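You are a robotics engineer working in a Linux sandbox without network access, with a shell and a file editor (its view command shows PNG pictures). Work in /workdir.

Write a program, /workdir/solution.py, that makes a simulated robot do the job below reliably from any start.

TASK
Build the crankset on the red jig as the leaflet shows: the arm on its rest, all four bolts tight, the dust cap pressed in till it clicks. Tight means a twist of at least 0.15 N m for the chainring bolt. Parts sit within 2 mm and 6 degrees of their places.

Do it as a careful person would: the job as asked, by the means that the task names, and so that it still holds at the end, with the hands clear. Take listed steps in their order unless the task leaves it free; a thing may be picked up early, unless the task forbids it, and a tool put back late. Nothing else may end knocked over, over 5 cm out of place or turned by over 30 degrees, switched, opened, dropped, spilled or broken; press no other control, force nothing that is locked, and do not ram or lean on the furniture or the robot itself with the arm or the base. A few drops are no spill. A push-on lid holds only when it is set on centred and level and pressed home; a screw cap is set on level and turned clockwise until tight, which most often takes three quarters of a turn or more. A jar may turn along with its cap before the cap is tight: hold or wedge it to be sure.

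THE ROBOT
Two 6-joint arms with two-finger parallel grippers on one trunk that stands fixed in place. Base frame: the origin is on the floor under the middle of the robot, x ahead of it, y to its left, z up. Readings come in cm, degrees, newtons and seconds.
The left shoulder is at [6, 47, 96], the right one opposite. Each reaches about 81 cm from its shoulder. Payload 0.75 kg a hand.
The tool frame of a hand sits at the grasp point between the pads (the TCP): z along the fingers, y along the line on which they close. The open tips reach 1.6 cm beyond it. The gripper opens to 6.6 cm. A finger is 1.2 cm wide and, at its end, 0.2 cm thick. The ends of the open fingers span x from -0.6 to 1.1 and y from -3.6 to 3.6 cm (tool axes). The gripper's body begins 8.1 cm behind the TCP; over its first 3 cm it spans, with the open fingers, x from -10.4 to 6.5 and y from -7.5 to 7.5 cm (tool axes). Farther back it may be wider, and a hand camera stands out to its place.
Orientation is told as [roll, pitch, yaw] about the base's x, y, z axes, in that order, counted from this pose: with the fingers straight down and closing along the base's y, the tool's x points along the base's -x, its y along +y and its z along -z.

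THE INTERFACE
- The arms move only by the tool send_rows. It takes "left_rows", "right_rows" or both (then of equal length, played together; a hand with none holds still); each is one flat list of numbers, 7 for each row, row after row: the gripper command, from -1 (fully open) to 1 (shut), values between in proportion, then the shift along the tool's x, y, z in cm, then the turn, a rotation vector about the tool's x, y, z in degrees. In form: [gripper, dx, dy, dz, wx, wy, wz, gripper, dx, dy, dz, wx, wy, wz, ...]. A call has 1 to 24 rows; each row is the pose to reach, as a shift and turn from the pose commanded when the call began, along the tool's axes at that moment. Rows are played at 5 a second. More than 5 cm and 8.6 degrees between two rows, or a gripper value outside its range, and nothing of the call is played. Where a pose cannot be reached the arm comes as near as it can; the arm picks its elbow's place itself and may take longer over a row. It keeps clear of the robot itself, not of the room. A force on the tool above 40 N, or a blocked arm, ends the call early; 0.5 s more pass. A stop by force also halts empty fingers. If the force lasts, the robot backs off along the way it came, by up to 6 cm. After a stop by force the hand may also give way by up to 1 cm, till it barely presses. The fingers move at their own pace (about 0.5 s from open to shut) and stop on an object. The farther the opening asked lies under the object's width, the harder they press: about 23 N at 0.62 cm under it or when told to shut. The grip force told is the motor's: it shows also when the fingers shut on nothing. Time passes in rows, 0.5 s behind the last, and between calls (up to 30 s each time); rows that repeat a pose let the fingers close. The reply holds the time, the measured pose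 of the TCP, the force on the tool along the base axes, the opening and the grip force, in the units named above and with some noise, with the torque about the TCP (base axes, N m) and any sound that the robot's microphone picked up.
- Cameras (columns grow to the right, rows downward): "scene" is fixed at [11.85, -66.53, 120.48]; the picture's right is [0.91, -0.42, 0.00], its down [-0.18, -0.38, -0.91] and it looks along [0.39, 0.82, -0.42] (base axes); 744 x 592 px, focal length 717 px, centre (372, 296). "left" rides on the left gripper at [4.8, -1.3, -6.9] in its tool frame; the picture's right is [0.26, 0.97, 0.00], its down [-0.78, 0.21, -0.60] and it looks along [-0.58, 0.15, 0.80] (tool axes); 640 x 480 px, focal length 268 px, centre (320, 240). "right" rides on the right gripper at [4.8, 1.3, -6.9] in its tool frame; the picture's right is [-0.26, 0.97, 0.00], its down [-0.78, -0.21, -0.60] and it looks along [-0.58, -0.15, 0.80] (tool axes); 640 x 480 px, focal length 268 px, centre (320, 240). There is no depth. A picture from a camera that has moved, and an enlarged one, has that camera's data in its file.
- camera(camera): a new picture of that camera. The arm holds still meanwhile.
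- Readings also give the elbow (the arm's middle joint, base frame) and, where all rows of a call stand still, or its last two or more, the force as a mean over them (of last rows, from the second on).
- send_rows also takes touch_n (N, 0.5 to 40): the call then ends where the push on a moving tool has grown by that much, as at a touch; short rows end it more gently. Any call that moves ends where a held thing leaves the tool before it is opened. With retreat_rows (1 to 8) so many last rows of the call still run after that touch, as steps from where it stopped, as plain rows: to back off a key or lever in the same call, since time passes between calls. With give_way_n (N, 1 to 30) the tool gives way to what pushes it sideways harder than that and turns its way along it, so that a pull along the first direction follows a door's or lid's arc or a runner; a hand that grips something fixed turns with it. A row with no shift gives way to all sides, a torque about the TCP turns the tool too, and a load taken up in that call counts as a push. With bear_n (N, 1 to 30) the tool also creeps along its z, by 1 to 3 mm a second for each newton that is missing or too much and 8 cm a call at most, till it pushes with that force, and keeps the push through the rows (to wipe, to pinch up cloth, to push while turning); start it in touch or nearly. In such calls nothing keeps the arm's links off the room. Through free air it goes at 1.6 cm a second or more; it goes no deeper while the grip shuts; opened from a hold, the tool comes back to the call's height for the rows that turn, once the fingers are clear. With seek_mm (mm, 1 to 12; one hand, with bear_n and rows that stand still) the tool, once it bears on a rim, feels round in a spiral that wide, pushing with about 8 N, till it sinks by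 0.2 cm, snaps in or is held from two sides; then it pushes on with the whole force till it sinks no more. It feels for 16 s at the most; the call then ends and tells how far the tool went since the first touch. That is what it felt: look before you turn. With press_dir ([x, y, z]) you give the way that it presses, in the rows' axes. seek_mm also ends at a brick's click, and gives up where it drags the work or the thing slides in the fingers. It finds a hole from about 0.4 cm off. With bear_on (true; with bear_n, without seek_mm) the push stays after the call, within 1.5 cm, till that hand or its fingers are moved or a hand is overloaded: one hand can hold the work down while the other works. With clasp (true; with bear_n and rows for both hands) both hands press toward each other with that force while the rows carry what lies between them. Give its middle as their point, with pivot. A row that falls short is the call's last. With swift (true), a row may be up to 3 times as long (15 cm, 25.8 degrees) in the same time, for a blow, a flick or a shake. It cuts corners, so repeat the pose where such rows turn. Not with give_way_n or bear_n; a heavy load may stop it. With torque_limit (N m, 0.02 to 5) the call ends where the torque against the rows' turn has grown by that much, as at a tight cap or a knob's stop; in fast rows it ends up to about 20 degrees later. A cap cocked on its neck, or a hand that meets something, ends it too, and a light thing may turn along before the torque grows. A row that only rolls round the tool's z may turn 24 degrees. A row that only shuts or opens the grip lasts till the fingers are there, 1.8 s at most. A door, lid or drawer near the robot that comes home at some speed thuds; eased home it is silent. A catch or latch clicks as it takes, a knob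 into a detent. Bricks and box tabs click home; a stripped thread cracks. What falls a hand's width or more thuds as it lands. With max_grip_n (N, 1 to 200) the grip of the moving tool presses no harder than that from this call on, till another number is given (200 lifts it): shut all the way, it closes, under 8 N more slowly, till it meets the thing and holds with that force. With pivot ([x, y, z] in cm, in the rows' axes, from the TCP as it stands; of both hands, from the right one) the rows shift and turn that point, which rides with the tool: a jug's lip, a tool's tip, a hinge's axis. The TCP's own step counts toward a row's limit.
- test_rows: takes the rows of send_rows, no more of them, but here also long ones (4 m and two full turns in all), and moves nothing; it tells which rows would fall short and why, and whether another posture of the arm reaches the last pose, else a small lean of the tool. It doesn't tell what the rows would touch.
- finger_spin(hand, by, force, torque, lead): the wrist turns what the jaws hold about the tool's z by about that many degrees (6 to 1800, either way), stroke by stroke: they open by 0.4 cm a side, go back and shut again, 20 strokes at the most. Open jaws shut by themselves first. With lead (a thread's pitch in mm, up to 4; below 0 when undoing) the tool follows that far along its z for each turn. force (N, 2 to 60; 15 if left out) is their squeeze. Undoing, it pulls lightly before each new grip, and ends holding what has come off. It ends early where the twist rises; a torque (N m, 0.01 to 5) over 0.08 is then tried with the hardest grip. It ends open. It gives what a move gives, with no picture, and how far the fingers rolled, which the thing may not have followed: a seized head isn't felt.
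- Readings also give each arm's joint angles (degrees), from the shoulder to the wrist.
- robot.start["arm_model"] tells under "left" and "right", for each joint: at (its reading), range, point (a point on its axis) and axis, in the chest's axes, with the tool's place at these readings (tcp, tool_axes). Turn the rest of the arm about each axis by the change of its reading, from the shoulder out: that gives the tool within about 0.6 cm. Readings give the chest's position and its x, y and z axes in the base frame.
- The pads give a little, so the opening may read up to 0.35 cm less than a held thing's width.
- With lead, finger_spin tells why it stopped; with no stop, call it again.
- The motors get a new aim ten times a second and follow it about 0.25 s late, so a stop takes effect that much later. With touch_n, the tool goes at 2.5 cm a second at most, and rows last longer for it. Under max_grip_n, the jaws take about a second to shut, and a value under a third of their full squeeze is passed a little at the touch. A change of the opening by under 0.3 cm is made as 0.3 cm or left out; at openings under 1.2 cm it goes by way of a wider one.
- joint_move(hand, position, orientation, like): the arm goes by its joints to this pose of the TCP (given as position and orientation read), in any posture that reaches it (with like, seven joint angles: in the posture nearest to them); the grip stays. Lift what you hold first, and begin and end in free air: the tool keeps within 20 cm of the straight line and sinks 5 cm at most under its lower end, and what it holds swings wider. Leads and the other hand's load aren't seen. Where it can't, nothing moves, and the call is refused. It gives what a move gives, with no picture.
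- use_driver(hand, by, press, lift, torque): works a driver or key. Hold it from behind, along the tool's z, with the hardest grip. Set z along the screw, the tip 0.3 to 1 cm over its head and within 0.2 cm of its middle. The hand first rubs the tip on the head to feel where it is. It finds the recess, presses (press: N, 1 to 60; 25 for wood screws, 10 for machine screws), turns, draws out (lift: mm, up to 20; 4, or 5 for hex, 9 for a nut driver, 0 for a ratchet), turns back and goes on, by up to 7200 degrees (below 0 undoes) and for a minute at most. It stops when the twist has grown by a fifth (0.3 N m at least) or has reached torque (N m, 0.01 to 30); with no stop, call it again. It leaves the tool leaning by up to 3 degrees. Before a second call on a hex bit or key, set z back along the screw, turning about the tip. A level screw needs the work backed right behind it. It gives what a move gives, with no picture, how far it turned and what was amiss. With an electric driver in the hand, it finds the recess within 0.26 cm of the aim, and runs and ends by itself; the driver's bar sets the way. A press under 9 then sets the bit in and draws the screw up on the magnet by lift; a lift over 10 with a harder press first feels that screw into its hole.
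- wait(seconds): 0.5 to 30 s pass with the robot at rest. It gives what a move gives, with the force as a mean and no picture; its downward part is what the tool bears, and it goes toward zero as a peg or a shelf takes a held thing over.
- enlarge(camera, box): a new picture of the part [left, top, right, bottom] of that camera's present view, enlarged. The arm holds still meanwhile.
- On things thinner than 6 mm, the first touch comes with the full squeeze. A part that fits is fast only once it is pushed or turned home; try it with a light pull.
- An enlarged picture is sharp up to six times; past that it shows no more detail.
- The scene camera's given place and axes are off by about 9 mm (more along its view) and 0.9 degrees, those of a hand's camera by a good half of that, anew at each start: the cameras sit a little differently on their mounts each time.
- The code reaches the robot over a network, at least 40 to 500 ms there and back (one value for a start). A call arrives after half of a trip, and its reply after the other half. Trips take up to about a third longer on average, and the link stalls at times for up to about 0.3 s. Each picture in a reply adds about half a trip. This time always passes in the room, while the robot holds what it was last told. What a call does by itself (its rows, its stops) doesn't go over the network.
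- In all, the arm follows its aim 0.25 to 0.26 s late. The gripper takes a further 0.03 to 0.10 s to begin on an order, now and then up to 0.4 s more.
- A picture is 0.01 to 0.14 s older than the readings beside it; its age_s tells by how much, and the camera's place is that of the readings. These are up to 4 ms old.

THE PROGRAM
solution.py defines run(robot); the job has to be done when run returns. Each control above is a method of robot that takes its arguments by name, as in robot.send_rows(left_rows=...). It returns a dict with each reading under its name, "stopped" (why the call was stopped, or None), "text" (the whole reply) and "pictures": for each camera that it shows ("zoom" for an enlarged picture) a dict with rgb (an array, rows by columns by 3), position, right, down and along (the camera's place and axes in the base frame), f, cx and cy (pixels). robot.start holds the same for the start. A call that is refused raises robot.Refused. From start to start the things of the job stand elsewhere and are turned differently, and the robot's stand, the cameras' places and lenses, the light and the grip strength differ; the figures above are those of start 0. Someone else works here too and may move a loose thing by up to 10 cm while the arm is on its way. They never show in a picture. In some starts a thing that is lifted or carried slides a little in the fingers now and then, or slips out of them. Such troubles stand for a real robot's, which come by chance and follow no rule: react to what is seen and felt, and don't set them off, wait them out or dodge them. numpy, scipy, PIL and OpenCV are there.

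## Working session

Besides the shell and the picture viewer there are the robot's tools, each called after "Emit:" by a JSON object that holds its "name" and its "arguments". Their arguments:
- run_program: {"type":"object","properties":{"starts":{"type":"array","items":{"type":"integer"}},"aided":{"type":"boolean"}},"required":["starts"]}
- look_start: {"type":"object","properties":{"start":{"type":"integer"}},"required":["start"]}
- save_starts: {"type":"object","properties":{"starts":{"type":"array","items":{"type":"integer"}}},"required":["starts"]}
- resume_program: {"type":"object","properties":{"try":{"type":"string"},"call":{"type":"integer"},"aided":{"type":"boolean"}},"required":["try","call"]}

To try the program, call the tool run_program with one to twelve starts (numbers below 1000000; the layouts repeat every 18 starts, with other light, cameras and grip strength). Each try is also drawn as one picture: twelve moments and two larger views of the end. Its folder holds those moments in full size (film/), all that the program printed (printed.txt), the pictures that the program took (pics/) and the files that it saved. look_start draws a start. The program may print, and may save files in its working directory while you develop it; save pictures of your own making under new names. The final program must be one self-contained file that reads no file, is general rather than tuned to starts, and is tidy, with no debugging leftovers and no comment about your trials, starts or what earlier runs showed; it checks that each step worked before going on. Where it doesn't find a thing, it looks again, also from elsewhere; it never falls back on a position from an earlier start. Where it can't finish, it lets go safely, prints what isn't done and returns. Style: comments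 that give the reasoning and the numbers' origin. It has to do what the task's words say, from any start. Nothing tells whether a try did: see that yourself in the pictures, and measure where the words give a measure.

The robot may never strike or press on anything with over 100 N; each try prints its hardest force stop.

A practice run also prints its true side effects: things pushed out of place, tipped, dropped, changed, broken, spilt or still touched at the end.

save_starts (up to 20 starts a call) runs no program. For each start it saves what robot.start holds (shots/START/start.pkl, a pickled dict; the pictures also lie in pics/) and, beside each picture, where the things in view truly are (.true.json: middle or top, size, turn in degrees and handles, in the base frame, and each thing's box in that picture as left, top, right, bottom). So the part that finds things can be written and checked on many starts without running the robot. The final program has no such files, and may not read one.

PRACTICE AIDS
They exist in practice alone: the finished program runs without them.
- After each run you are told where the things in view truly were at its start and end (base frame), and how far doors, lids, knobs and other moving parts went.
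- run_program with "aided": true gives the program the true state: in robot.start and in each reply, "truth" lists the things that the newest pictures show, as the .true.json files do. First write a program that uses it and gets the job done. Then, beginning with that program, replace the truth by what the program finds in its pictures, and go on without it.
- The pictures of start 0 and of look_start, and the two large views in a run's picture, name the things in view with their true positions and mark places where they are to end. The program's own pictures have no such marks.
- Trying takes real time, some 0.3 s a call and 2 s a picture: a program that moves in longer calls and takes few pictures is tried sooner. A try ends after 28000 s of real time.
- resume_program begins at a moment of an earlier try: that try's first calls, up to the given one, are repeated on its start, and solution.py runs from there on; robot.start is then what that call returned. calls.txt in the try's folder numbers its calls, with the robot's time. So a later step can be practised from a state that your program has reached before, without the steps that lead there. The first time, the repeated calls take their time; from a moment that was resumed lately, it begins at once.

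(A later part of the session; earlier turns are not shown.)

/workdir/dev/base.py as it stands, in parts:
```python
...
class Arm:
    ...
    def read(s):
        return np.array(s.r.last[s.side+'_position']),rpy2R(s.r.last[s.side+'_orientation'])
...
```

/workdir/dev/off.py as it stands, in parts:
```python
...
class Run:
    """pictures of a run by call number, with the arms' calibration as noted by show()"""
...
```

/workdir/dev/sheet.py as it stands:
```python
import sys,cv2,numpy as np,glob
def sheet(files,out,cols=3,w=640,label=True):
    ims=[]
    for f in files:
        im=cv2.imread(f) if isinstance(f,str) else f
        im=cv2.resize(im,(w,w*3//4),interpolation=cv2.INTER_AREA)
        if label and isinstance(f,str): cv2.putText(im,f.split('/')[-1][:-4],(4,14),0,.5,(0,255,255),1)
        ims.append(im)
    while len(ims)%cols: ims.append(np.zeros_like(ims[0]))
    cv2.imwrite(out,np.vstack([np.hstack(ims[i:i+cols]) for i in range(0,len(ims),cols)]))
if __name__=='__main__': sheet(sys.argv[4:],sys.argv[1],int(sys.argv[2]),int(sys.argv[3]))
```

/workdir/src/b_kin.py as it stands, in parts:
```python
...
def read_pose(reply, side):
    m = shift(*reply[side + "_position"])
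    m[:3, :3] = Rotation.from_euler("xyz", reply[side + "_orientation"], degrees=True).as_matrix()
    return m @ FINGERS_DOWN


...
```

```bash
cd /workdir; cat src/d_shapes.py src/i_handle.py
```

```text
# ---------------------------------------------------------------------------------------------
# The things of the job, with their measured sizes.  A shape gives the edges seen from `eye`.
# ---------------------------------------------------------------------------------------------

TABLE = 74.0
HOLE_ANGLES = (45.0, 135.0, 225.0, 315.0)
HOLES = polar(5.2, np.array(HOLE_ANGLES))  # a 104 mm bolt circle

# Jig: origin on the table amid the four posts, x toward the rest.
PLATE = np.array([(-6.18, -6.18), (18.98, -6.18), (18.98, 6.18), (-6.18, 6.18)])
PLATE_TOP, POST_TOP, POST_RADIUS = 1.16, 4.2, 1.205
POCKET_FLATS = 1.44
REST_X, REST_TOP = 14.5, 6.3
JIG_DRUMS = ([(x, y, POST_RADIUS, PLATE_TOP, POST_TOP) for x, y, _ in HOLES]
             + [(REST_X, 0, POST_RADIUS, PLATE_TOP, REST_TOP)])

# Crank board: origin on the table under its middle, x along the crank's arm, y away from us.
BOARD = np.array([(-16.0, -10.0), (16.0, -10.0), (16.0, 10.0), (-16.0, 10.0)])
BOARD_TOP = 1.7


def hexagon(flats, first_corner=0.0):
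    return polar(flats / np.sqrt(3), first_corner + 60 * np.arange(6))


def finger_edges(width):
    """The three sharp outlines of each finger: its end, its back and its outer front."""
    edges = []
    for s in (1, -1):
        def point(x, out, z):
            return x, s * (width / 2 + out), z
        for a, b, count in ((point(0.78, 0, 1.6), point(-0.15, 0, 1.6), 8),
                            (point(-0.15, 0, 1.6), point(-2.3, 0.594, -4.5), 20),
                            (point(1.68, 1.97, -2.5), point(0.816, 0.244, 1.6), 20)):
            edges.append(segment(*((b, a) if s > 0 else (a, b)), count, 0.8 / count))
    return np.vstack(edges)


def jig_shape(eye):
    edges = [prism(PLATE, 0.2, PLATE_TOP, eye, 22, 0.04), arc((REST_X, 0, REST_TOP), POST_RADIUS, 20)]
    for hole in HOLES:
        edges.append(arc(hole + POST_TOP * UP, POST_RADIUS, 30))
    return unhidden(np.vstack(edges), eye, JIG_DRUMS)


def board_shape(eye):
    return prism(BOARD, 0.25, BOARD_TOP, eye, 36, 0.03)


def about(shape, m):
    """The same shape, told in a frame that lies at m in its own."""
    return lambda eye: moved(inv(m), shape(apply(m, eye)))


NUT_FLATS, FLANGE, NUT_HEIGHT, BARREL = 1.4, 0.3, 1.68, 0.492
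SPACER_RADIUS, SPACER_HEIGHT = 0.79, 0.355
BOLT_LENGTH, SHANK_LENGTH, HEAD_RADIUS, SHANK_RADIUS = 1.9, 1.1, 0.65, 0.39
CAP_RADIUS, CAP_HEIGHT, PLUG_LENGTH = 1.4, 1.3, 0.6
RING_THICKNESS, SPIDER_THICKNESS, HUB_TOP = 0.3, 0.5, 2.7

# Heights over the table at which the parts sit on the jig.
NUT_SEAT = POST_TOP - FLANGE
NUT_TOP = NUT_SEAT + NUT_HEIGHT
SPACER_SEAT = POST_TOP + RING_THICKNESS
LARGE_RING_SEAT = SPACER_SEAT + SPACER_HEIGHT
CRANK_SEAT = LARGE_RING_SEAT + RING_THICKNESS


def post_shape(eye):
    return np.vstack([arc((0, 0, 0), POST_RADIUS, 48),
                      prism(hexagon(POCKET_FLATS, 30), 0, 0, np.zeros(3), 6, 0.15)])


def barrel_shape(eye, bottom=FLANGE, foot=10):
    """What shows of a sleeve nut above the level `bottom`."""
    return np.vstack([wall(eye, BARREL, bottom, NUT_HEIGHT - 0.15, 7, foot),
                      arc((0, 0, NUT_HEIGHT), 0.437, 28), arc((0, 0, NUT_HEIGHT), 0.372, 24)])


def nut_shape(eye):
    return unhidden(np.vstack([prism(hexagon(NUT_FLATS), 0, FLANGE, eye, 6, 0.15), barrel_shape(eye)]),
                    eye, [(0, 0, BARREL - 0.01, FLANGE, NUT_HEIGHT - 0.12)])


def spacer_shape(eye):
    return np.vstack([arc((0, 0, SPACER_HEIGHT), SPACER_RADIUS, 48),
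                      wall(eye, SPACER_RADIUS, 0, SPACER_HEIGHT, 0, 18),
                      arc((0, 0, SPACER_HEIGHT), 0.565, 30)])


def head_shape(eye):
    """A bolt's head: its rounded rim shows as the flat's edge in front, as an outline behind."""
    return np.vstack([facing(-eye, 0.639, 1.86, 24, 85), facing(eye, 0.591, BOLT_LENGTH, 20, 80),
                      wall(eye, HEAD_RADIUS, SHANK_LENGTH, 1.8, 6, 18),
                      arc((0, 0, BOLT_LENGTH), 0.373, 24)])


def bolt_shape(eye):
    shank = wall(eye, SHANK_RADIUS, 0.13, SHANK_LENGTH, 6, 10)
    return np.vstack([head_shape(eye), unhidden(shank, eye, [(0, 0, HEAD_RADIUS, SHANK_LENGTH, 1.8)])])


def cap_shape(eye):
    return np.vstack([arc((0, 0, CAP_HEIGHT - 0.15), CAP_RADIUS, 48),
                      wall(eye, CAP_RADIUS, PLUG_LENGTH, CAP_HEIGHT - 0.15, 0, 18),
                      arc((0, 0, CAP_HEIGHT), CAP_RADIUS - 0.15, 40)])


def lobe_shape(eye):
    """The end of one of the spider's arms, in a sleeve nut's frame with x outward."""
    lobe = moved(shift(-5.2, 0, NUT_HEIGHT + 0.07), LOBE_OUTLINE)
    return np.vstack([plate(lobe, lobe[0, 2] - SPIDER_THICKNESS, lobe[0, 2], eye),
                      arc((0, 0, lobe[0, 2]), 0.53, 24), arc((0, 0, NUT_HEIGHT), 0.372, 24)])


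def hub_shape(eye):
    return np.vstack([arc((0, 0, HUB_TOP), 1.87, 40), arc((0, 0, HUB_TOP), 1.145, 40)])


def stack_shape(level):
    """The jig with its four nuts, of which all above `level` shows."""
    def shape(eye):
        nuts = [moved(shift(*seat), barrel_shape(eye - seat, level - NUT_SEAT, 0))
                for seat in HOLES + NUT_SEAT * UP]
        return np.vstack(nuts + [jig_shape(eye)[::2]] * (level == POST_TOP))
    return shape


def ring_shape(teeth, inner, pitch, tip):
    """A chainring: origin in the middle of its underside, holes at 45 degrees to the axes."""
    outline = []
    for hole, a in zip(HOLES, HOLE_ANGLES):
        outline += [arc(hole, 0.545, 14, 360, 0), arc(hole, 0.93, 10, a + 105, a + 255),
                    arc((0, 0, 0), inner, 14, a + 76, a + 14)]
    for a in np.arange(teeth) * 360 / teeth:
        outline += [arc(polar(pitch, a), 0.408, 3, a + 255, a + 105),
                    arc((0, 0, 0), tip, 1, a, a + 360 / teeth)]
    outline = np.vstack(outline)
    return lambda eye: plate(outline, 0, RING_THICKNESS, eye)


LOBE_OUTLINE = np.vstack([segment((2.75, -1.34, 0), (5.33, -1.01, 0), 8),
                          arc((5.2, 0, 0), 1.016, 12, -80, 80),
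                          segment((5.33, 1.01, 0), (2.75, 1.34, 0), 8)])
SPIDER_OUTLINE = np.vstack([moved(turn(2, a), LOBE_OUTLINE) for a in HOLE_ANGLES])
SPIDER_HOLES = np.vstack([arc(hole + SPIDER_THICKNESS * UP, 0.53, 16) for hole in HOLES])
ARM_OUTLINE = np.vstack([segment((2, -1.79, 0), (17, -1.14, 0), 26, 0.02),
                         arc((17, 0, 0), 1.14, 10, -85, 85),
                         segment((17, 1.14, 0), (2, 1.79, 0), 26, 0.02)])
ARM_BODY = ([(0, 0, 1), (0, 0, -1), (-1, 0, 0), (1, 0, 0), (0.04, 1, 0), (0.04, -1, 0)],
            [(0, 0, 2.6), (0, 0, 1.1), (0, 0, 0), (18, 0, 0), (0, 1.9, 0), (0, -1.9, 0)])


def crank_shape(eye):
    """The crank: origin amid the spider's underside, x along the arm."""
    spider = np.vstack([plate(SPIDER_OUTLINE, 0.02, SPIDER_THICKNESS, eye), SPIDER_HOLES])
    spider = unhidden(spider[~behind(spider[:, :3], eye, ARM_BODY, 0.1)], eye,
                      [(0, 0, 2.0, 0.6, HUB_TOP)])
    return np.vstack([spider, plate(ARM_OUTLINE, 1.23, 2.57, eye), arc((17, 0, 2.57), 0.77, 12),
                      arc((0, 0, HUB_TOP), 1.87, 24), arc((0, 0, HUB_TOP), 1.145, 24)])


# ---------------------------------------------------------------------------------------------
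# How each kind of part is taken.  Grasps are tabled by heading (in the part's frame) and lean.
# ---------------------------------------------------------------------------------------------

HEADING_STEP = 10
HEADINGS = np.arange(0, 360, HEADING_STEP)
LEANS = np.arange(0, 56, 5)


def grasp_at(point, heading, lean):
    """The fingers astride `point`, their lowest corners level with it.

    A finger's end runs from x = -0.15 to 0.8.  Leaning, the part goes toward the lower corner.
    """
    sine = np.sin(np.radians(lean))
    drop = (0.475 - 0.4 * abs(sine)) * abs(sine)
    return shift(*(point + drop * UP)) @ tool_axes(heading, lean) @ shift(-0.32 - 0.4 * sine, 0, -1.6)


class Kind:
    """width: between the pads.  period: the turn that leaves it the same.  blocks: its bulk.
    grip(heading): where the fingers' ends go and what that grasp costs, or None."""

    def __init__(self, name, shape, width, period, blocks, grip):
        self.name, self.shape, self.width, self.period = name, shape, width, period
        self.blocks = np.array(blocks, float)
        self.round = period == HEADING_STEP
        x, _, _, half, _, radius, _, top = self.blocks[0]
        self.middle, self.size = np.array([x, 0, top / 2]), np.hypot(half + radius, top / 2)
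        self.depth_tolerance = 0.07 if top < 1 else 0.14
        self.grasps = np.tile(np.eye(4), (len(HEADINGS), len(LEANS), 1, 1))
        self.costs = np.full((len(HEADINGS), 1), np.inf)
        for i, heading in enumerate(HEADINGS):
            if grip(heading):
                point, self.costs[i] = grip(heading)
                self.grasps[i] = [grasp_at(np.array(point), heading, lean) for lean in LEANS]


def pillar(x, y, radius, bottom, top):
    """A block is (x, y, yaw, half length, half width, corner radius, bottom, top)."""
    return x, y, 0, 0, 0, radius, bottom, top


def rim_grip(radius):
    """A ring is pinched across its rim, midway between two lobes."""
    return lambda h: (polar(radius, h + 90, -0.15), 0) if h % 90 == 0 else None


NUT = Kind("sleeve nut", nut_shape, 2 * BARREL, 60, [pillar(0, 0, 0.8, 0, NUT_HEIGHT)],
           lambda h: ((0, 0, 0.5), 0))
SPACER = Kind("spacer", spacer_shape, 2 * SPACER_RADIUS, HEADING_STEP,
              [pillar(0, 0, SPACER_RADIUS, 0, SPACER_HEIGHT + 0.2)], lambda h: ((0, 0, 0.02), 0))
BOLT = Kind("bolt", bolt_shape, 2 * HEAD_RADIUS, HEADING_STEP,
            [pillar(0, 0, HEAD_RADIUS, 0, BOLT_LENGTH)], lambda h: ((0, 0, 1.3), 0))
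CAP = Kind("dust cap", cap_shape, 2 * CAP_RADIUS, HEADING_STEP,
           [pillar(0, 0, CAP_RADIUS, 0, CAP_HEIGHT)], lambda h: ((0, 0, 0.68), 0))
SMALL_RING = Kind("small chainring", ring_shape(32, 5.5, 6.45, 6.74), 0.95, 90,
                  [pillar(0, 0, 6.74, 0, RING_THICKNESS)], rim_grip(6.05))
LARGE_RING = Kind("large chainring", ring_shape(40, 6.8, 8.06, 8.35), 1.26, 90,
                  [pillar(0, 0, 8.35, 0, RING_THICKNESS)], rim_grip(7.5))
CRANK = Kind("crank", crank_shape, 3.4, 360,
             [(8.5, 0, 0, 8.5, 0, 1.7, 0, HUB_TOP), (0, 0, 45, 5.2, 0, 1.1, 0, SPIDER_THICKNESS),
              (0, 0, 135, 5.2, 0, 1.1, 0, SPIDER_THICKNESS)],
             lambda h: ((4.5, 0, 1.15), 0) if h % 180 == 0 else None)
# ---------------------------------------------------------------------------------------------
# Handling parts: choosing a grasp, taking a part, and setting it down.
# ---------------------------------------------------------------------------------------------

GAP = 1.2  # the fingers open this much wider than the part
PADS = shift(0.32, 0, 1.2)  # where the pads bear, in the tool frame


class Part:
    def __init__(self, kind, pose):
        self.kind, self.pose = kind, pose

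    def blocks(self):
        if tilt_of(self.pose) > 30:
            x, y, z = apply(self.pose, self.kind.middle)
            return np.array([pillar(x, y, 1.3, TABLE, z + 0.8)])
        return placed(self.pose, self.kind.blocks)


class Handler:
    def __init__(self, robot):
        self.robot = robot
        self.left, self.right = Arm(robot, "left"), Arm(robot, "right")
        self.furniture, self.parts = TABLE_BLOCK, []

    def room(self, without=None):
        """All blocks but those of the parts in hand, and of one more part."""
        skip = (without, self.left.load, self.right.load)
        return np.vstack([self.furniture] + [p.blocks() for p in self.parts if p not in skip])

    def park(self, arm):
        """Fold an arm away before its own shoulder, out of the other's reach."""
        home = reach_to(np.array([29.0, 1.06 * arm.shoulder[1], TABLE + 22]), 0, 0)
        if norm(arm.tool[:3, 3] - home[:3, 3]) > 3:
            arm.travel(self.room(), home)

    def use(self, arm):
        self.park(self.right if arm is self.left else self.left)

    def grasp_costs(self, arm, part, pose):
        """What each of a part's grasps costs, with the part at this pose."""
        kind, tools = part.kind, pose @ part.kind.grasps
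        cost = arm.strain(tools) + kind.costs + (LEANS / 30) ** 2
        ok = np.isfinite(cost)
        if ok.any():
            room, balls = self.room(part), hand_balls(kind.width + GAP)
            ends = balls[:, 2] > 0
            body = clearance(room, balls[~ends], tools[ok])
            clear = np.minimum(body, clearance(room, balls[ends], tools[ok]) + 0.08) > 0
            cost[ok] += np.where(clear, 2 * (1 - body).clip(0) ** 2, np.inf)
        return cost

    def plan(self, arm, part, start, goal):
        """The best (cost, grasp, goal) for a transfer; the goal may be turned by the part's period."""
        there = self.grasp_costs(arm, part, goal)
        turns = np.arange(0, 360, part.kind.period)
        total = (self.grasp_costs(arm, part, start)
                 + np.array([np.roll(there, -angle // HEADING_STEP, 0) for angle in turns]))
        k, i, j = np.unravel_index(np.argmin(total), total.shape)
        return total[k, i, j], part.kind.grasps[i, j], goal @ turn(2, turns[k])

    def sight(self, arm, part, radius):
        """Fit a part that is within `radius` of where it is thought to be."""
        kind, guess = part.kind, part.pose
        if kind.size > 3:
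            view = arm.look()
            found = find(view, kind.shape, guess, (radius / 2, radius / 2, 0.1, 0.3, 0.3, 3 * radius))
        else:
            view = arm.zoom(ball(apply(guess, kind.middle), kind.size + radius))
            yaws, spin = ((0,), 0.01) if kind.round else ((0, 20, -20), 8)
            found = max((find(view, kind.shape, pose, (0.08, 0.08, 0.05, 0.1, 0.1, spin))
                         for pose in scan(view, kind.shape, guess, radius, yaws)),
                        key=lambda f: f.share)
        show("sight", view, (kind.shape, found.pose))  # DEV
        dbg("  sight", kind.name, found.share, to_steps(inv(guess) @ found.pose))  # DEV
        return found

    def look_at_load(self, arm, view, slide, swing):
        """Fit the part in the fingers; it may have slid along the pads and swung between them."""
        kind, pads = arm.load.kind, inv(arm.held) @ PADS
        spin = 0.01 if kind.round else 1.0
        rock = 7 if kind is SPACER else 0.3 + 0.3 * swing  # a spacer is held by a line on each side
        found = find(view, about(kind.shape, pads), view.tool @ PADS,
                     (slide, 0.03 + 0.2 * slide, slide, rock, swing, spin))
        dbg("  load", found.share, to_steps(inv(view.tool @ PADS) @ found.pose))  # DEV
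        arm.held = inv(view.tool) @ found.pose @ inv(pads)
        show("load", view, (kind.shape, view.tool @ arm.held))  # DEV
        return found

    def pick(self, arm, part, goal):
        """Take a part so that it can be set at `goal`; gives the goal as the grasp needs it turned."""
        kind = part.kind
        self.use(arm)
        _, grasp, _ = self.plan(arm, part, part.pose, goal)
        arm.travel(self.room(), raised(part.pose @ grasp, 3.5), opening=kind.width + GAP)
        found = self.sight(arm, part, 1.2)
        if found.share < 0.4:
            raise Mishap(f"the {kind.name} is not where it was")
        part.pose = flat(*found.pose[:2, 3], part.pose[2, 3], yaw_of(found.pose))
        cost, grasp, goal = self.plan(arm, part, part.pose, goal)
        if not np.isfinite(cost):
            raise Mishap(f"the {kind.name} cannot be reached")
        target = found.pose @ grasp
        dbg("  grasp", cost, "lean", 180 - tilt_of(target), "q", arm.joints_for(target))  # DEV
        arm.go(raised(target, 3.0), raised(target, 1.5), target, pace=2.5)
        miss = arm.settle(target, (0.2, kind.depth_tolerance))
        arm.grip(0)
        dbg("  gripped", miss, "width", arm.width, arm.reply[arm.side + "_grip_force"])  # DEV
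        if not -0.45 < arm.width - kind.width < 0.25:
            raise Mishap(f"the {kind.name} is not in the fingers")
        held = inv(arm.tool) @ found.pose
        arm.load, arm.held = part, shift(0, (inv(grasp) - held)[1, 3], 0) @ held
        arm.go(raised(target, 1.0), raised(target, 2.2), pace=1.2, free=False)
        return goal

    def let_go(self, arm):
        """Open the fingers and rise clear."""
        part, start = arm.load, arm.tool
        part.pose, arm.load = start @ arm.held, None
        arm.grip(part.kind.width + GAP)
        arm.go(raised(start, 1.2), raised(start, 3.0), pace=1.5, free=False)

    def view_of_load(self, arm, *more):
        """A picture of the part in the fingers and of these points, as large as they allow."""
        kind = arm.load.kind
        if kind.size > 3:
            return arm.look()
        return arm.zoom(np.vstack([ball(apply(arm.tool @ arm.held, kind.middle), kind.size + 0.3), *more]))

    def set_down(self, arm, goal):
        """Stand the part in the fingers on a level surface."""
        part = arm.load
        arm.travel(self.room(), raised(goal @ inv(arm.held), 1.2))
        self.look_at_load(arm, self.view_of_load(arm), 0.1, 2)
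        tapper = Tapper(arm, goal @ inv(arm.held), arm.held[:3, 3])
        miss = tapper.play([tapper.level(d, 1) for d in (-0.6, -0.2, 0.05)])
        if miss[2] < -0.12:
            miss = tapper.play([tapper.level(0.05 - miss[2], 1)])
        dbg("  down", miss, arm.reply[arm.side + "_contact_force"])  # DEV
        arm.relax()
        self.let_go(arm)
        part.pose = flat(*part.pose[:2, 3], goal[2, 3], yaw_of(part.pose))

    def insert(self, arm, goal, entry, landmark, place, aside=(0, 0, 0)):
        """Bring the part in the fingers into a close fit that begins `entry` over its seat `goal`.

        The part and a landmark (a shape at `place`) are measured in one picture, taken with the
        part a little `aside` where it would hide the landmark.  Gives the Tapper that got it in.
        """
        kind, seat = arm.load.kind, goal
        for attempt, short in enumerate((0.04, 0.08, 0.0, 0.04, 0.12, -0.04, 0.04, 0.08)):
            hover = shift(*aside) @ raised(seat, entry + 1.0) @ inv(arm.held)
            if attempt:
                arm.go(raised(arm.tool, 1.0), hover, pace=1.0, free=False)
            else:
                arm.travel(self.room(), raised(hover, 1.5), hover)
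            view = self.view_of_load(arm, ball(raised(seat, entry)[:3, 3], kind.size + 0.4))
            self.look_at_load(arm, view, 0.1, 2)
            found = find(view, landmark, place, (0.08, 0.08, 0.05, 0.1, 0.1, 0.3))
            show("mark", view, (kind.shape, view.tool @ arm.held), (landmark, found.pose))  # DEV
            dbg("  mark", found.share, to_steps(inv(place) @ found.pose), "tilt", tilt_of(view.tool @ arm.held))  # DEV
            seat = flat(*found.pose[:3, 3], yaw_of(found.pose)) @ inv(place) @ goal
            # Under load the hand creeps outward, so the aim is a little short, and it is varied.
            mouth = shift(*polar(-short, arm.q[0], entry)) @ seat
            if kind.round:
                mouth = flat(*mouth[:3, 3], yaw_of(arm.tool @ arm.held))
            if any(aside) or tilt_of(arm.tool @ arm.held) > 1:
                arm.go(raised(mouth, 0.8) @ inv(arm.held), pace=1.0)
            tapper = Tapper(arm, mouth @ inv(arm.held), arm.held[:3, 3])
            for _ in range(5):
                depth = tapper.tap(0.3, 0.4)[2]
                if depth > 0.15:
                    return tapper
                if depth < -0.12:  # it has not come down yet
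                    tapper.deepen(-depth)
        raise Mishap(f"the {kind.name} does not go in")
```

```bash
cd /workdir; cat src/e_calib.py; cat dev/e10.py dev/log.py dev/off.py dev/sub.py dev/mk.sh
```

```text
# ---------------------------------------------------------------------------------------------
# Calibration.  The hand lies some degrees from where it is read, and its camera sits loosely.
# The fingers' outlines give the camera's seat; a few views of a fixed slab give the joints' zeros.
# ---------------------------------------------------------------------------------------------

OFFSET_SPREAD = np.array([0.15, 0.15, 0.15, 3.0, 3.0, 3.0])
MOUNT_SPREAD = np.array([0.45, 0.45, 0.45, 0.35, 0.35, 0.35])
TABLE_GREEN = np.array([0.93, 1.0, 0.915])  # of the square-rooted picture, in white light


def tints(view):
    """Red against green and green against blue, free of brightness."""
    r, g, b = cv2.split(view.image * view.arm.gains)
    total = r + g + b + 0.15
    return (r - g) / total, (g - b) / total


def balance_colours(view):
    """Take the camera's colour cast out: the greenest sixth of a view from above is the table."""
    pixels = view.image[(finger_cover(view) == 0) & (view.image.max(2) > 0.35)][::7]
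    green = pixels[:, 1] ** 2 / (pixels[:, 0] ** 1.6 * pixels[:, 2] ** 0.4 + 1e-3)
    table = np.median(pixels[green > np.percentile(green, 84)], 0)
    view.arm.gains = (TABLE_GREEN * table[1] / table).astype(np.float32)


def redness(view):
    warm, yellow = tints(view)
    return np.clip(np.minimum(warm - 0.055, 0.45 * warm - yellow) * 40, -1, 1)


def woodness(view):
    warm, yellow = tints(view)
    return np.clip(np.minimum.reduce([warm - 0.005, yellow - 0.04, yellow - 0.6 * warm]) * 60, -1, 1)


def finger_cover(view):
    """1 where a finger (with a margin) hides the room."""
    cover = np.zeros(view.rgb.shape[:2], np.uint8)
    for s in (1, -1):
        corners = [(x, s * (view.width / 2 + out), z) for z, xs, outs in
                   ((1.7, (-0.25, 0.9), (-0.08, 0.35)), (-4.5, (-2.5, 2.3), (0.45, 3.4)))
                   for x in xs for out in outs]
        u = view.project(apply(inv(view.arm.mount), corners)).clip(-20000, 20000)
        cv2.fillConvexPoly(cover, cv2.convexHull(u.astype(np.int32)), 1)
    return cover


def seat_camera(view):
    """Set the camera's place on the hand from the black fingers' outlines; give their edge points."""
    light = view.image.max(2)
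    dark = np.clip((np.percentile(light, 15) * 1.55 - light) * 15, -1, 1).astype(np.float32)
    maps = [cv2.GaussianBlur(dark, (0, 0), blur) for blur in (10, 5, 2)]
    edges, nominal = finger_edges(view.width), inv(nominal_mount(view.arm.side))
    _, n = view.trace(nominal, edges)

    def score(steps, stage):
        m, k = nominal @ from_steps(steps), int(3 * stage)
        u = view.project(edges[:, :3] @ m[:, :3, :3].transpose(0, 2, 1) + m[:, None, :3, 3])
        gap = n * (10, 6, 3)[k]
        return (sample(maps[k], u - gap) - sample(maps[k], u + gap)).mean(1)

    steps = climb(score, (0.45, 0.45, 0.45, 0.2, 0.2, 0.2), 600, 7)
    for reach in (6, 4, 2, 2):
        u, n = view.trace(nominal @ from_steps(steps), edges)
        found, ok = view.nearest_edges(u, n, reach, light)

        def misses(s):
            u = view.project(apply(nominal @ from_steps(s), edges[ok, :3]))
            return np.r_[((u - found[ok]) * n[ok]).sum(1) / max(0.4, reach / 5), s / MOUNT_SPREAD]

        steps = least_squares(misses, steps, loss="cauchy").x
    view.arm.mount = inv(nominal @ from_steps(steps))
    return view, edges[ok, :3], found[ok], n[ok]


def slab_guess(view, colour, corners, top):
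    """Rough pose of a slab from the largest patch of its colour; its long side runs along y."""
    patch = ((colour(view) > 0) & (finger_cover(view) == 0)).astype(np.uint8)
    patch = cv2.morphologyEx(patch, cv2.MORPH_OPEN, np.ones((7, 7), np.uint8))
    count, labels, stats, _ = cv2.connectedComponentsWithStats(patch)
    best = None
    for i in np.flatnonzero(stats[1:, cv2.CC_STAT_AREA] > 500) + 1:
        points = view.on_level(np.argwhere(labels == i)[::5, ::-1], TABLE + top)
        points = points[norm(points - view.camera[:3, 3], axis=1) < 60]
        if len(points) > 100 and (best is None or len(points) > len(best)):
            best = points
    if best is None:
        return None
    middle = np.percentile(best, (2, 98), 0).mean(0)
    return flat(middle[0], middle[1], TABLE, -90) @ shift(-corners[:, 0].mean())


def find_slab(view, colour, shape, corners, top, guess, spread, sway):
    """Match a slab's colour along its rim, then fit its edges.  The camera may sway by `sway`."""
    inside = (colour(view) * (1 - finger_cover(view))).astype(np.float32)
    maps = [cv2.GaussianBlur(inside, (0, 0), blur) for blur in (7, 3, 1.5)]
    rim = prism(corners, top, top, corners.mean(0), 14, 0.03)
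    outward = np.cross(rim[:, 3:], UP)
    wrist = shift(*wrist_of(view.tool))
    spreads = np.array([spread, spread, 0.1 + 0.1 * sway, 1.5 * spread, sway, sway, sway])

    def poses(s):
        zero = np.zeros((len(s), 3))
        return (wrist @ from_steps(np.c_[zero, s[:, 4:]]) @ inv(wrist) @ guess
                @ from_steps(np.c_[s[:, :3], zero[:, :2], s[:, 3]]))

    def score(s, stage):
        k, m = int(3 * stage), inv(view.camera) @ poses(s)
        gap = outward * (1.2, 0.7, 0.4)[k]
        points = np.vstack([rim[:, :3] - gap, rim[:, :3] + gap, rim[:, :3] + gap - top * UP])
        u = view.project(points @ m[:, :3, :3].transpose(0, 2, 1) + m[:, None, :3, 3])
        v = sample(maps[k], u, cv2.BORDER_CONSTANT).reshape(len(s), 3, -1)
        return (v[:, 0] - np.minimum(v[:, 1], v[:, 2])).mean(1) - 0.004 * ((s / spreads) ** 2).sum(1)

    pose = poses(climb(score, spreads, 700, 9)[None])[0]
    loose = np.array([0.3, 0.3, 0.3, 0.8, 0.8, 0.8]) * min(1, 0.3 + sway)
    return find(view, shape, pose, loose, 4 * loose, 700)


def calibrate(arm, fingers, fits, pose):
    """Joint zeros, camera seat and the slab's level pose that explain all the edge points."""
    nominal = nominal_mount(arm.side)
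    start = np.r_[arm.offsets, to_steps(inv(nominal) @ arm.mount), pose[:3, 3], yaw_of(pose)]

    def misses(x, sigma):
        mount, slab = nominal @ from_steps(x[6:12]), flat(*x[12:])
        arm.set_offsets(x[:6])
        view, points, found, n = fingers
        out = [((view.project(apply(inv(mount), points)) - found) * n).sum(1) / 0.5]
        for view, points, found, n in (f.sights[0] for f in fits):
            m = inv(view.tool @ mount) @ slab
            out.append(((view.project(apply(m, points)) - found) * n).sum(1) / sigma)
        # The robust loss must not discount the priors, so each is given in many small shares.
        priors = np.r_[x[:6] / OFFSET_SPREAD, x[6:12] / MOUNT_SPREAD, (x[14] - TABLE) / 0.3]
        return np.concatenate(out + [np.tile(priors / 3, 40)])

    for sigma in (20, 3, 0.7):
        start = least_squares(misses, start, loss="cauchy", args=(sigma,), max_nfev=25).x
    arm.mount = nominal @ from_steps(start[6:12])
    left = misses(start, 1.0)[len(fingers[1]):]
    parts = np.split(left, np.cumsum([len(f.sights[0][1]) for f in fits]))[:-1]
    return flat(*start[12:]), [float(np.median(np.abs(p))) for p in parts]


def tr(name,p): 
    t=ROBOT.nearest(name,p); return t and (t['centre'],t.get('tilt'),t.get('yaw'),t.get('foot_top_z'))
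TN={'sleeve nut':'sleeve nut','spacer':'chainring spacer','bolt':'chainring bolt','dust cap':'dust cap','small chainring':'small chainring','large chainring':'large chainring','crank':'crank'}
def ckpt(H,step):
    for a in (H.left,H.right): a.robot=None; a.reply=None
    rb=H.robot; H.robot=None; K={}
    for p in H.parts: K[p]=p.kind; p.kind=p.kind.name
    d=dict(H.__dict__); d['left']=H.left.__dict__; d['right']=H.right.__dict__; d['parts']=[p.__dict__ for p in H.parts]; d['step']=step
    pickle.dump(d,open('ck%02d_%d.pkl'%(step,rb.n),'wb'))
    for p in H.parts: p.kind=K[p]
    H.robot=rb
    for a in (H.left,H.right): a.robot=rb; a.reply=rb.last
def restore(H,d):
    d=dict(d); KK={k.name:k for k in(NUT,SPACER,BOLT,CAP,SMALL_RING,LARGE_RING,CRANK)}
    for s in('left','right'):
        a=getattr(H,s); a.__dict__.update(d.pop(s)); a.robot=H.robot; a.reply=H.robot.start
    P=[]
    for p in d.pop('parts'): q=Part(KK[p['kind']],p['pose']); q.__dict__.update({**p,'kind':q.kind}); P.append(q)
    d.pop('robot'); H.__dict__.update(d); H.parts=P; return d['step']
def setup(H):
    robot=H.robot; R,L=H.right,H.left; TT={n:robot.things(n) for n in('sleeve nut','dust cap','small chainring','large chainring')}
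    R.anchor(); H.park(R)
    H.J=J=learn_arm(L,redness,jig_shape,PLATE,PLATE_TOP,JIG_BLOCKS,JIG_SIGHTS); H.furniture=np.vstack([TABLE_BLOCK,placed(J,JIG_BLOCKS)]); H.park(L)
    H.B=B=learn_arm(R,woodness,board_shape,BOARD,BOARD_TOP,BOARD_BLOCKS,BOARD_SIGHTS)
    H.furniture=np.vstack([H.furniture,placed(B,BOARD_BLOCKS)])
    lv=lambda t:flat(*t['centre'][:2],74+1.7*(t['centre'][2]>75.6))
    ring=lambda k,t:Part(k,flat(*t['centre'][:2],76.9,t['yaw']))
    H.parts=[Part(NUT,lv(t)) for t in TT['sleeve nut']]+[ring(SMALL_RING,TT['small chainring'][0])]+[Part(SPACER,B@p) for p in SPACER_PEGS]+[ring(LARGE_RING,TT['large chainring'][0]),Part(CRANK,B@CRANK_STAND)]+[Part(BOLT,B@p) for p in BOLT_CUPS]+[Part(CAP,lv(TT['dust cap'][0]))]
def fetch(H,part,goal):
    L,R=H.left,H.right
    c=H.plan(L,part,part.pose,goal)[0]; dbg(' direct cost',c)
    if c>(6 if part.kind.size<3 else 99):
        spots=[H.J@shift(x,y) for x in range(2,20,2) for y in(-11,-13,-15)]
        spots=[s for s in spots if clearance(H.room(part),np.array([[0,0,3.05,3.0]]),s)>0 and clearance(H.room(part)[1:],np.array([[0,0,1,3.0]]),s)>0]
        s=min(spots,key=lambda s:max(norm(s[:2,3]-a.base[:2]) for a in(L,R))); dbg(' relay',s[:3,3])
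        H.set_down(R,H.pick(R,part,s))
    return H.pick(L,part,goal)
def step(H,i):
    L,J=H.left,H.J; part=H.parts[i]; k=part.kind; dbg('==',i,k.name); name=TN[k.name]
    order=np.argsort([-norm(apply(J,h)-L.base) for h in HOLES])
    if k is NUT:
        h=order[i]; post=J@shift(*HOLES[h]+POST_TOP*UP); goal=post@flat(0,0,-FLANGE,30); a=(FLANGE,post_shape,post)
    elif k is SPACER:
        h=order[i-5]; goal=J@shift(*HOLES[h]+SPACER_SEAT*UP); a=(NUT_TOP-SPACER_SEAT,lambda e:barrel_shape(e,.6),J@shift(*HOLES[h]+NUT_SEAT*UP))
    elif k is SMALL_RING: goal=J@shift(z=POST_TOP); a=(NUT_TOP-POST_TOP,stack_shape(POST_TOP),J)
    elif k is LARGE_RING: goal=J@shift(z=LARGE_RING_SEAT); a=(NUT_TOP-LARGE_RING_SEAT,stack_shape(LARGE_RING_SEAT),J)
    elif k is CRANK: goal=J@shift(z=CRANK_SEAT); a=(NUT_TOP-CRANK_SEAT,stack_shape(CRANK_SEAT),J,(-2.2,0,0))
    goal=fetch(H,part,goal); dbg(' held',tr(name,part.pose[:3,3]))
    T=H.insert(L,goal,*a); e=a[0]
    if e>.35: m=T.play([T.level(d,1) for d in np.linspace(.5,e+.1,3)]); dbg(' seat',m,e)
    L.relax(); H.let_go(L); part.pose=goal; H.sight(L,part,.3); dbg(' END',goal[:3,3],tr(name,goal[:3,3]))
def run(robot):
    robot=Log(robot)
    try:
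        H=Handler(robot)
        if RESUME: first=restore(H,pickle.load(open(RESUME,'rb')))
        else: setup(H); first=0
        for i in range(first,11):
            ckpt(H,i); step(H,i)
        ckpt(H,11)
    except Mishap as e: dbg('MISHAP',e)
    finally: robot.save()
RESUME=None
import pickle, time
np.set_printoptions(precision=2,suppress=True,linewidth=170)
def light(r):
    r=dict(r); r['pictures']={c:{**p,'rgb':cv2.imencode('.jpg',np.ascontiguousarray(p['rgb']),[cv2.IMWRITE_JPEG_QUALITY,97,cv2.IMWRITE_JPEG_SAMPLING_FACTOR,0x111111])[1]} for c,p in r.get('pictures',{}).items()}; return r
class Log:
    def __init__(s,robot):
        s.r=robot; s.f=open('log.pk','wb'); pickle.dump(('start',{},light(robot.start)),s.f); s.start=robot.start; s.Refused=robot.Refused; s.last=robot.start; s.notes=[]; s.truth=robot.start.get('truth'); s.n=0
        global ROBOT; ROBOT=s
    def __getattr__(s,n):
        f=getattr(s.r,n)
        def g(**k):
            r=f(**k); pickle.dump((n,k,light(r)),s.f); s.f.flush(); s.n+=1
            if 'left_position' in r: s.last=r
            if r.get('truth'): s.truth=r['truth']
            return r
        return g
    def things(s,name): return [t for t in s.truth or () if t['name']==name]
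    def nearest(s,name,p): return min(s.things(name),key=lambda t:norm(np.array(t['centre'])-p),default=None)
    def save(s):
        pickle.dump(s.notes,open('notes.pkl','wb'))
_D=open('dbg.txt','w')
def dbg(*a): print('[%d %.0f]'%(ROBOT.n,ROBOT.last['time']),*[round(float(x),3) if isinstance(x,(float,np.floating)) else x for x in a],file=_D,flush=True)
def canvas(v,gamma=.7):
    return (255*(np.ascontiguousarray(v.rgb[...,::-1])/255.)**gamma).astype('u1')
def show(name,v,*items):
    im=canvas(v)
    for (shape,pose),col in zip(items,((0,255,255),(255,255,0),(255,0,255),(0,255,0),(0,0,255))*3):
        e=v.edges_of(shape,pose)
        for a in v.pixels(apply(pose,e[:,:3])): cv2.circle(im,(int(a[0]*16),int(a[1]*16)),18,col,-1,cv2.LINE_AA,4)
    cv2.imwrite('v%04d_%s.jpg'%(ROBOT.n,name),im)
    ROBOT.notes.append(('show',name,ROBOT.n,v.arm.side,v.arm.offsets,v.arm.mount,v.arm.gains,[p for s,p in items],v.arm.base))
"""offline harness: loads the modules of src/ and logged pictures"""
import pickle,glob,sys,time,os
for _f in sorted(glob.glob('/workdir/src/[a-y]_*.py')): exec(compile(open(_f).read(),_f,'exec'))
np.set_printoptions(precision=2,suppress=True,linewidth=170)
sys.path.insert(0,'/workdir/dev')
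from sheet import sheet
OArm=Model
def loadrun(d):
    arms={s:OArm(s) for s in('left','right')}; V=[]
    for i,(n,k,r) in enumerate(pickle.load(open(d+'/log.pkl','rb'))):
        if 'left_position' in r:
            for s in arms: arms[s].width=r[s+'_width']
        for c,p in r['pictures'].items():
            c2=k.get('camera',c)
            if c2=='scene': continue
            v=View(arms[c2],p); v.zoom=c=='zoom'; v.truth=r.get('truth'); v.call=i; V.append(v)
    return arms,V
def canvas(v,k=1,gamma=1.):
    im=np.ascontiguousarray(v.rgb[...,::-1])
    if gamma!=1: im=(255*(im/255.)**gamma).astype('u1')
    return cv2.resize(im,None,fx=k,fy=k,interpolation=cv2.INTER_CUBIC) if k!=1 else im.copy()
def dots(im,u,k=1,col=(0,255,255),r=12):
    for a in u:
        if np.abs(a).max()<3000: cv2.circle(im,(int(((a[0]+.5)*k-.5)*16),int(((a[1]+.5)*k-.5)*16)),r,col,-1,cv2.LINE_AA,4)
    return im
def draw(v,shape,pose,k=1,im=None,col=(0,255,255),gamma=1.,txt=None):
    if im is None: im=canvas(v,k,gamma)
    e=v.edges_of(shape,pose); dots(im,v.pixels(apply(pose,e[:,:3])),k,col,16)
    if txt: cv2.putText(im,txt,(5,25),0,.8,(255,255,0),2)
    return im
def top(v,pose,x0,x1,y0,y1,z,s,grid=1):
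    X,Y=np.meshgrid(np.arange(x0,x1,1/s),np.arange(y1,y0,-1/s))
    im=sample(canvas(v,1,.7),v.pixels(apply(pose,np.stack([X,Y,0*X+z],-1))),cv2.BORDER_CONSTANT)
    if grid:
        for x in np.arange(np.ceil(x0),x1,grid):
            for y in np.arange(np.ceil(y0),y1,grid): cv2.circle(im,(int(round((x-x0)*s)),int(round((y1-y)*s))),2 if x==0 or y==0 else 1,(255,255,0),-1)
    return im
def fitdims(items,make,dims,keys,rounds=(5,4,3,2,2,2,2),verbose=True):
    """items: [views, pose, spread]; joint GN over poses and dims (make(dims)->shape with fixed point count apart from hiding)"""
    for reach in rounds:
        H=np.eye(len(keys))/.3**2; G=np.zeros(len(keys)); K=[]
        for it in items:
            views,pose,spread=it[:3]
            if len(it)<4: it.append(pose)
            rows=[]
            for v in views:
                eye=apply(inv(pose),v.camera[:3,3]); E=make(dims,eye,False); vis=make(dims,eye,True)
                ok=np.isin(E.view([('',float)]*6)[:,0],vis.view([('',float)]*6)[:,0])&v.shows(apply(pose,E[:,:3]))
                m=inv(v.camera)@pose; u,n=v.trace(m,E); q,o=v.nearest_edges(u,n,reach); ok&=o
                f=lambda m,E:((v.project(apply(m,E[ok,:3]))-q[ok])*n[ok]).sum(1)
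                r=f(m,E); w=1/np.sqrt(max(.5,reach/4)**2+r**2)*min(1,(60/max(1,len(r)))**.5)
                Jp=[(f(m@from_steps(np.eye(6)[i]*1e-3),E)-r)/1e-3 for i in range(6)]; Js=[]
                for k in keys:
                    E2=make({**dims,k:dims[k]+1e-4},eye,False); Js.append((f(m,E2)-r)/1e-4 if len(E2)==len(E) else 0*r)
                rows.append(np.c_[np.array(Jp).T,np.array(Js).T,r]*w[:,None])
            rows.append(np.c_[np.diag(1/np.array(spread)),np.zeros((6,len(keys))),to_steps(inv(it[3])@pose)/spread])
            B=np.vstack(rows); k=np.linalg.lstsq(B[:,:6],B[:,6:],rcond=None)[0]; Z=B[:,6:]-B[:,:6]@k
            H+=Z[:,:-1].T@Z[:,:-1]; G+=Z[:,:-1].T@Z[:,-1]; K.append(k)
        d=-np.linalg.solve(H,G)
        for k,x in zip(keys,d): dims[k]+=x
        for it,k in zip(items,K): it[1]=it[1]@from_steps(-k@np.r_[d,1])
    if verbose: print({k:'%.3f(%.3f)'%(dims[k],s) for k,s in zip(keys,np.sqrt(np.diag(inv(H))))})
    return dims
def survey(k):
    arms,V=loadrun(f'/workdir/runs/004_start{k}'); C=pickle.load(open('/workdir/dev/cal4.pkl','rb')); P={}
    for s,a in arms.items(): o,a.mount,a.gains,P[s]=C[k,s]; a.set_offsets(o)
    return arms,V,P['left'],P['right']
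def truth(v,name): return [t for t in v.truth if t['name']==name]
COL=dict(k=(0,0,0),r=(0,0,255),g=(0,160,0),b=(255,0,0),m=(255,0,255),c=(200,200,0),y=(0,180,220))
def plot(series,xl,yl,w=260,h=240,step=None,title='',line=False):
    im=np.full((h,w,3),255,'u1'); f=lambda x,y:(int((x-xl[0])/(xl[1]-xl[0])*w),int((yl[1]-y)/(yl[1]-yl[0])*h))
    step=step or (yl[1]-yl[0])/8
    for y in np.arange(np.ceil(yl[0]/step)*step,yl[1],step):
        cv2.line(im,f(xl[0],y),f(xl[1],y),(120,)*3 if abs(y)<1e-9 else (220,)*3); cv2.putText(im,'%g'%round(y,3),f(xl[0],y),0,.33,(0,0,0))
    cv2.line(im,f(0,yl[0]),f(0,yl[1]),(120,)*3); cv2.rectangle(im,(0,0),(w-1,h-1),(0,0,0)); cv2.putText(im,title,(40,12),0,.4,(0,0,0))
    for X,Y,c in series:
        P=[f(x,np.clip(y,*yl)) for x,y in zip(X,Y)]
        for p in P: cv2.circle(im,p,2,COL[c],-1)
        if line: cv2.polylines(im,[np.array(P)],False,COL[c])
    return im
def loadlog(d):
    f=open(d+'/log.pk','rb'); out=[]
    while True:
        try: out.append(pickle.load(f))
        except Exception: return out
class Run:
    """pictures of a run by call number, with the arms' calibration as noted by show()"""
    def __init__(s,d):
        d=d if d.startswith('/') else '/workdir/runs/'+d
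        s.log=loadlog(d); s.notes=pickle.load(open(d+'/notes.pkl','rb')); s.shows=[n for n in s.notes if n[0]=='show']; s.arms={k:Model(k) for k in('left','right')}
        for n in s.shows: a=s.arms[n[3]]; a.set_offsets(n[4]); a.mount,a.gains=n[5],n[6]; a.base=n[8] if len(n)>8 else a.base
        s.pics=[i for i,(n,k,r) in enumerate(s.log) if r['pictures']]
    def view(s,i,side=None):
        n,k,r=s.log[i]; side=side or k['camera']; p=dict(r['pictures'].get(side) or r['pictures']['zoom']); p['rgb']=cv2.imdecode(p['rgb'],1)
        a=s.arms[side]; a.width=next(x[2][side+'_width'] for x in s.log[i::-1] if side+'_width' in x[2])
        v=View(a,p); v.truth=r.get('truth'); v.call=i; return v
def dbg(*a): pass
def show(*a): pass
import json
def layout(k):
    T=json.load(open(f'/workdir/shots/{k}/pics/000_scene.true.json'))['things']
    b=np.array([t['centre'] for t in T if t['name']=='chainring bolt']); s=np.array([t['centre'] for t in T if t['name']=='chainring spacer']); c=[t for t in T if t['name']=='crank'][0]
    d=s[np.argmin(s[:,1])]-s[np.argmax(s[:,1])]; yaw=np.degrees(np.arctan2(d[1],d[0]))
    B=flat(*b.mean(0)[:2],74,yaw)@shift(12.1,5.7); return T,B
JIGS={0:(58.2,27),1:(52.8,21.5),2:(57.7,27.8),3:(53.6,22.5),4:(53,12),5:(47.1,27.6),6:(49.6,6),7:(47.3,15.5),8:(63,11.4),9:(49.6,11.7),10:(53.3,6.5),11:(48.6,16.8),12:(48.2,5),13:(49.4,17.2),14:(58.8,20.8),15:(59.2,21.8),16:(49.1,13.2),17:(57.5,21.3)}
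def sub(p,*pairs):
    p='/workdir/'+p; s=open(p).read()
    for a,b in zip(pairs[::2],pairs[1::2]):
        assert a in s,a
        s=s.replace(a,b)
    open(p,'w').write(s)
def between(p,a,b,new):
    p='/workdir/'+p; s=open(p).read(); i=s.index(a); j=s.index(b,i) if b else len(s); open(p,'w').write(s[:i]+new+s[j:])
#!/bin/bash
cd /workdir; cat src/[a-y]_*.py dev/log.py "$@" > solution.py; python3 -m py_compile solution.py
```

```bash
cd /workdir; cat runs/016_start14/printed.txt | tail -20; tail -5 runs/016_start14/calls.txt; cat > /tmp/a.py <<'E'
exec(open('/workdir/dev/off.py').read())
R=Run('016_start14')
for i,(n,k,r) in enumerate(R.log):
    if i>=48 and (i-48)%5==0 and n=='send_rows':
        t=read_pose(r,'left'); print(i,round(np.dot(r['left_ft_torque'],t[:3,2]),3),r['left_ft_torque'],r['left_joint angles'],r['left_width'])
print(R.log[168][2]['text'])
print([t for t in R.log[170][2]['truth']])
E
python3 /tmp/a.py
```

```text
167 294.1 s send_rows
168 297.4 s send_rows
169 298.6 s send_rows
170 298.8 s enlarge
171 300.5 s send_rows
48 0.044 [0.07, -0.28, 0.09] [20.8, 56.8, 0.0, 46.0, 23.7, 64.7, -68.5] 1.18
53 -0.004 [0.02, -0.24, 0.12] [20.9, 57.1, 0.0, 45.1, 23.8, 65.3, -68.0] 1.06
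58 -0.011 [0.08, -0.17, 0.1] [21.1, 57.1, 0.0, 45.4, 23.7, 64.7, -67.9] 1.18
63 0.026 [0.07, -0.26, 0.1] [21.0, 57.4, 0.0, 44.8, 23.6, 65.3, -67.9] 1.04
68 0.005 [0.05, -0.15, 0.07] [21.0, 57.8, 0.0, 44.1, 23.8, 65.7, -68.0] 1.18
73 -0.008 [0.09, -0.11, 0.07] [21.0, 57.5, 0.0, 44.6, 23.8, 65.2, -68.0] 1.15
78 0.009 [0.0, -0.17, 0.07] [21.1, 57.5, 0.0, 44.5, 23.6, 65.4, -67.7] 1.04
83 0.034 [0.07, -0.17, 0.05] [21.0, 57.6, 0.0, 44.6, 23.8, 65.3, -68.0] 1.18
88 -0.058 [-0.13, -0.1, 0.1] [20.9, 57.7, 0.0, 44.4, 23.9, 65.3, -68.0] 1.04
93 0.028 [0.03, -0.21, 0.07] [21.1, 57.3, 0.0, 45.3, 23.6, 64.7, -67.9] 1.15
98 0.009 [0.05, -0.16, 0.07] [21.1, 57.8, 0.0, 44.3, 23.6, 65.4, -67.8] 1.15
103 0.013 [0.06, -0.21, 0.09] [20.9, 57.7, 0.0, 44.5, 23.8, 65.5, -68.0] 1.04
108 0.011 [0.05, -0.25, 0.11] [21.1, 57.9, 0.0, 44.2, 23.6, 65.5, -67.8] 1.15
113 0.032 [0.08, -0.08, 0.01] [20.9, 58.0, 0.0, 44.3, 23.9, 65.5, -68.2] 1.04
118 0.019 [0.03, -0.21, 0.08] [21.0, 57.6, 0.0, 45.1, 23.7, 64.8, -68.2] 1.15
123 0.002 [-0.01, -0.24, 0.11] [21.0, 57.5, 0.0, 45.2, 23.8, 64.5, -68.3] 1.18
128 0.014 [0.08, -0.1, 0.04] [20.9, 57.7, 0.0, 45.0, 23.8, 64.8, -68.0] 1.04
133 0.045 [0.01, -0.23, 0.06] [21.0, 57.8, 0.0, 44.7, 23.9, 65.0, -68.1] 1.15
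138 0.02 [0.07, -0.16, 0.06] [20.9, 57.9, 0.0, 44.8, 23.9, 64.9, -68.3] 1.06
143 0.022 [0.07, -0.27, 0.11] [20.9, 57.8, 0.0, 45.1, 24.0, 64.6, -68.4] 1.15
148 0.019 [0.07, -0.24, 0.1] [20.9, 57.9, 0.0, 45.0, 24.0, 64.7, -68.2] 1.18
153 0.025 [0.09, -0.23, 0.09] [20.9, 57.4, 0.0, 45.9, 24.0, 64.0, -68.6] 1.04
158 -0.006 [-0.04, -0.08, 0.04] [20.9, 57.7, 0.0, 45.5, 23.8, 64.3, -68.3] 1.12
163 0.029 [0.03, -0.23, 0.08] [20.9, 57.2, 0.0, 46.5, 24.0, 63.6, -68.7] 1.18
168 -0.046 [-0.02, -0.23, 0.16] [20.9, 57.6, 0.0, 45.7, 24.2, 64.0, -68.4] 1.18
time: 297.4
left_position: [61.72, 17.83, 82.24]
left_orientation: [1.4, -26.1, -81.3]
left_contact_force: [-18.1, 6.0, 3.8]
left_ft_torque: [-0.02, -0.23, 0.16]
left_width: 1.18
left_grip_force: 32.9
left_joint angles: [20.9, 57.6, 0.0, 45.7, 24.2, 64.0, -68.4]
left_elbow: [32.6, 36.79, 107.1]
right_position: [29.22, -49.77, 97.19]
right_orientation: [0.4, 0.8, 0.0]
right_contact_force: [0.2, 0.0, 0.7]
right_ft_torque: [-0.01, -0.01, 0.0]
right_width: 6.61
right_grip_force: 0.0
right_joint angles: [-7.0, -20.5, 0.0, 128.0, 0.3, 73.4, -7.1]
right_elbow: [1.1, -46.41, 126.19]
left joints allow a turn about the tool's z of: [100.0, -240.0]
chest position: [-0.01, -0.0, 96.0]
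chest axes: [[1.0, 0.0, 0.0001], [0.0, 1.0, 0.0], [-0.0001, 0.0, 1.0]]
[{'name': 'small chainring', 'centre': [53.6, 39.7, 77.0], 'size': [13.4, 13.4, 0.3], 'yaw': -96.0, 'tilt': 0, 'foot_top_z': [76.9, 77.2]}, {'name': 'large chainring', 'centre': [55.4, 58.0, 77.0], 'size': [16.6, 16.6, 0.3], 'yaw': -96.0, 'tilt': 0, 'foot_top_z': [76.9, 77.2]}, {'name': 'crank', 'centre': [57.3, -13.2, 77.8], 'size': [23.0, 9.4, 2.7], 'yaw': -91.0, 'tilt': 0, 'foot_top_z': [76.5, 79.2]}, {'name': 'sleeve nut', 'centre': [39.9, -9.7, 74.8], 'size': [1.4, 1.6, 1.7], 'yaw': 142.0, 'tilt': 0, 'foot_top_z': [74.0, 75.7]}, {'name': 'chainring spacer', 'centre': [49.1, -14.9, 76.9], 'size': [1.6, 1.5, 0.4], 'yaw': -91.0, 'tilt': 0, 'foot_top_z': [76.7, 77.1]}, {'name': 'sleeve nut', 'centre': [61.7, 17.7, 78.8], 'size': [1.4, 1.6, 1.7], 'yaw': -155.0, 'tilt': 0, 'foot_top_z': [78.0, 79.7]}, {'name': 'chainring spacer', 'centre': [49.0, -18.9, 76.9], 'size': [1.6, 1.5, 0.4], 'yaw': -91.0, 'tilt': 0, 'foot_top_z': [76.7, 77.1]}, {'name': 'sleeve nut', 'centre': [43.0, 9.0, 74.8], 'size': [1.4, 1.6, 1.7], 'yaw': 80.0, 'tilt': 0, 'foot_top_z': [74.0, 75.7]}, {'name': 'chainring spacer', 'centre': [49.0, -22.9, 76.9], 'size': [1.6, 1.5, 0.4], 'yaw': -91.0, 'tilt': 0, 'foot_top_z': [76.7, 77.1]}, {'name': 'sleeve nut', 'centre': [38.7, -32.4, 74.8], 'size': [1.4, 1.6, 1.7], 'yaw': -11.0, 'tilt': 0, 'foot_top_z': [74.0, 75.7]}, {'name': 'chainring spacer', 'centre': [48.9, -26.9, 76.9], 'size': [1.6, 1.5, 0.4], 'yaw': -91.0, 'tilt': 0, 'foot_top_z': [76.7, 77.1]}, {'name': 'dust cap', 'centre': [41.3, -2.3, 74.6], 'size': [2.8, 2.8, 1.3], 'yaw': 165.0, 'tilt': 0, 'foot_top_z': [74.0, 75.3]}, {'name': 'chainring bolt', 'centre': [61.7, 17.7, 79.6], 'size': [1.3, 1.3, 1.9], 'yaw': -64.0, 'tilt': 0, 'foot_top_z':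 [78.6, 80.5]}, {'name': 'chainring bolt', 'centre': [44.9, -6.8, 76.9], 'size': [1.3, 1.3, 1.9], 'yaw': -91.0, 'tilt': 0, 'foot_top_z': [76.0, 77.9]}, {'name': 'chainring bolt', 'centre': [49.2, -2.9, 76.9], 'size': [1.3, 1.3, 1.9], 'yaw': -91.0, 'tilt': 0, 'foot_top_z': [76.0, 77.9]}, {'name': 'chainring bolt', 'centre': [49.1, -6.9, 76.9], 'size': [1.3, 1.3, 1.9], 'yaw': -91.0, 'tilt': 0, 'foot_top_z': [76.0, 77.9]}]
```

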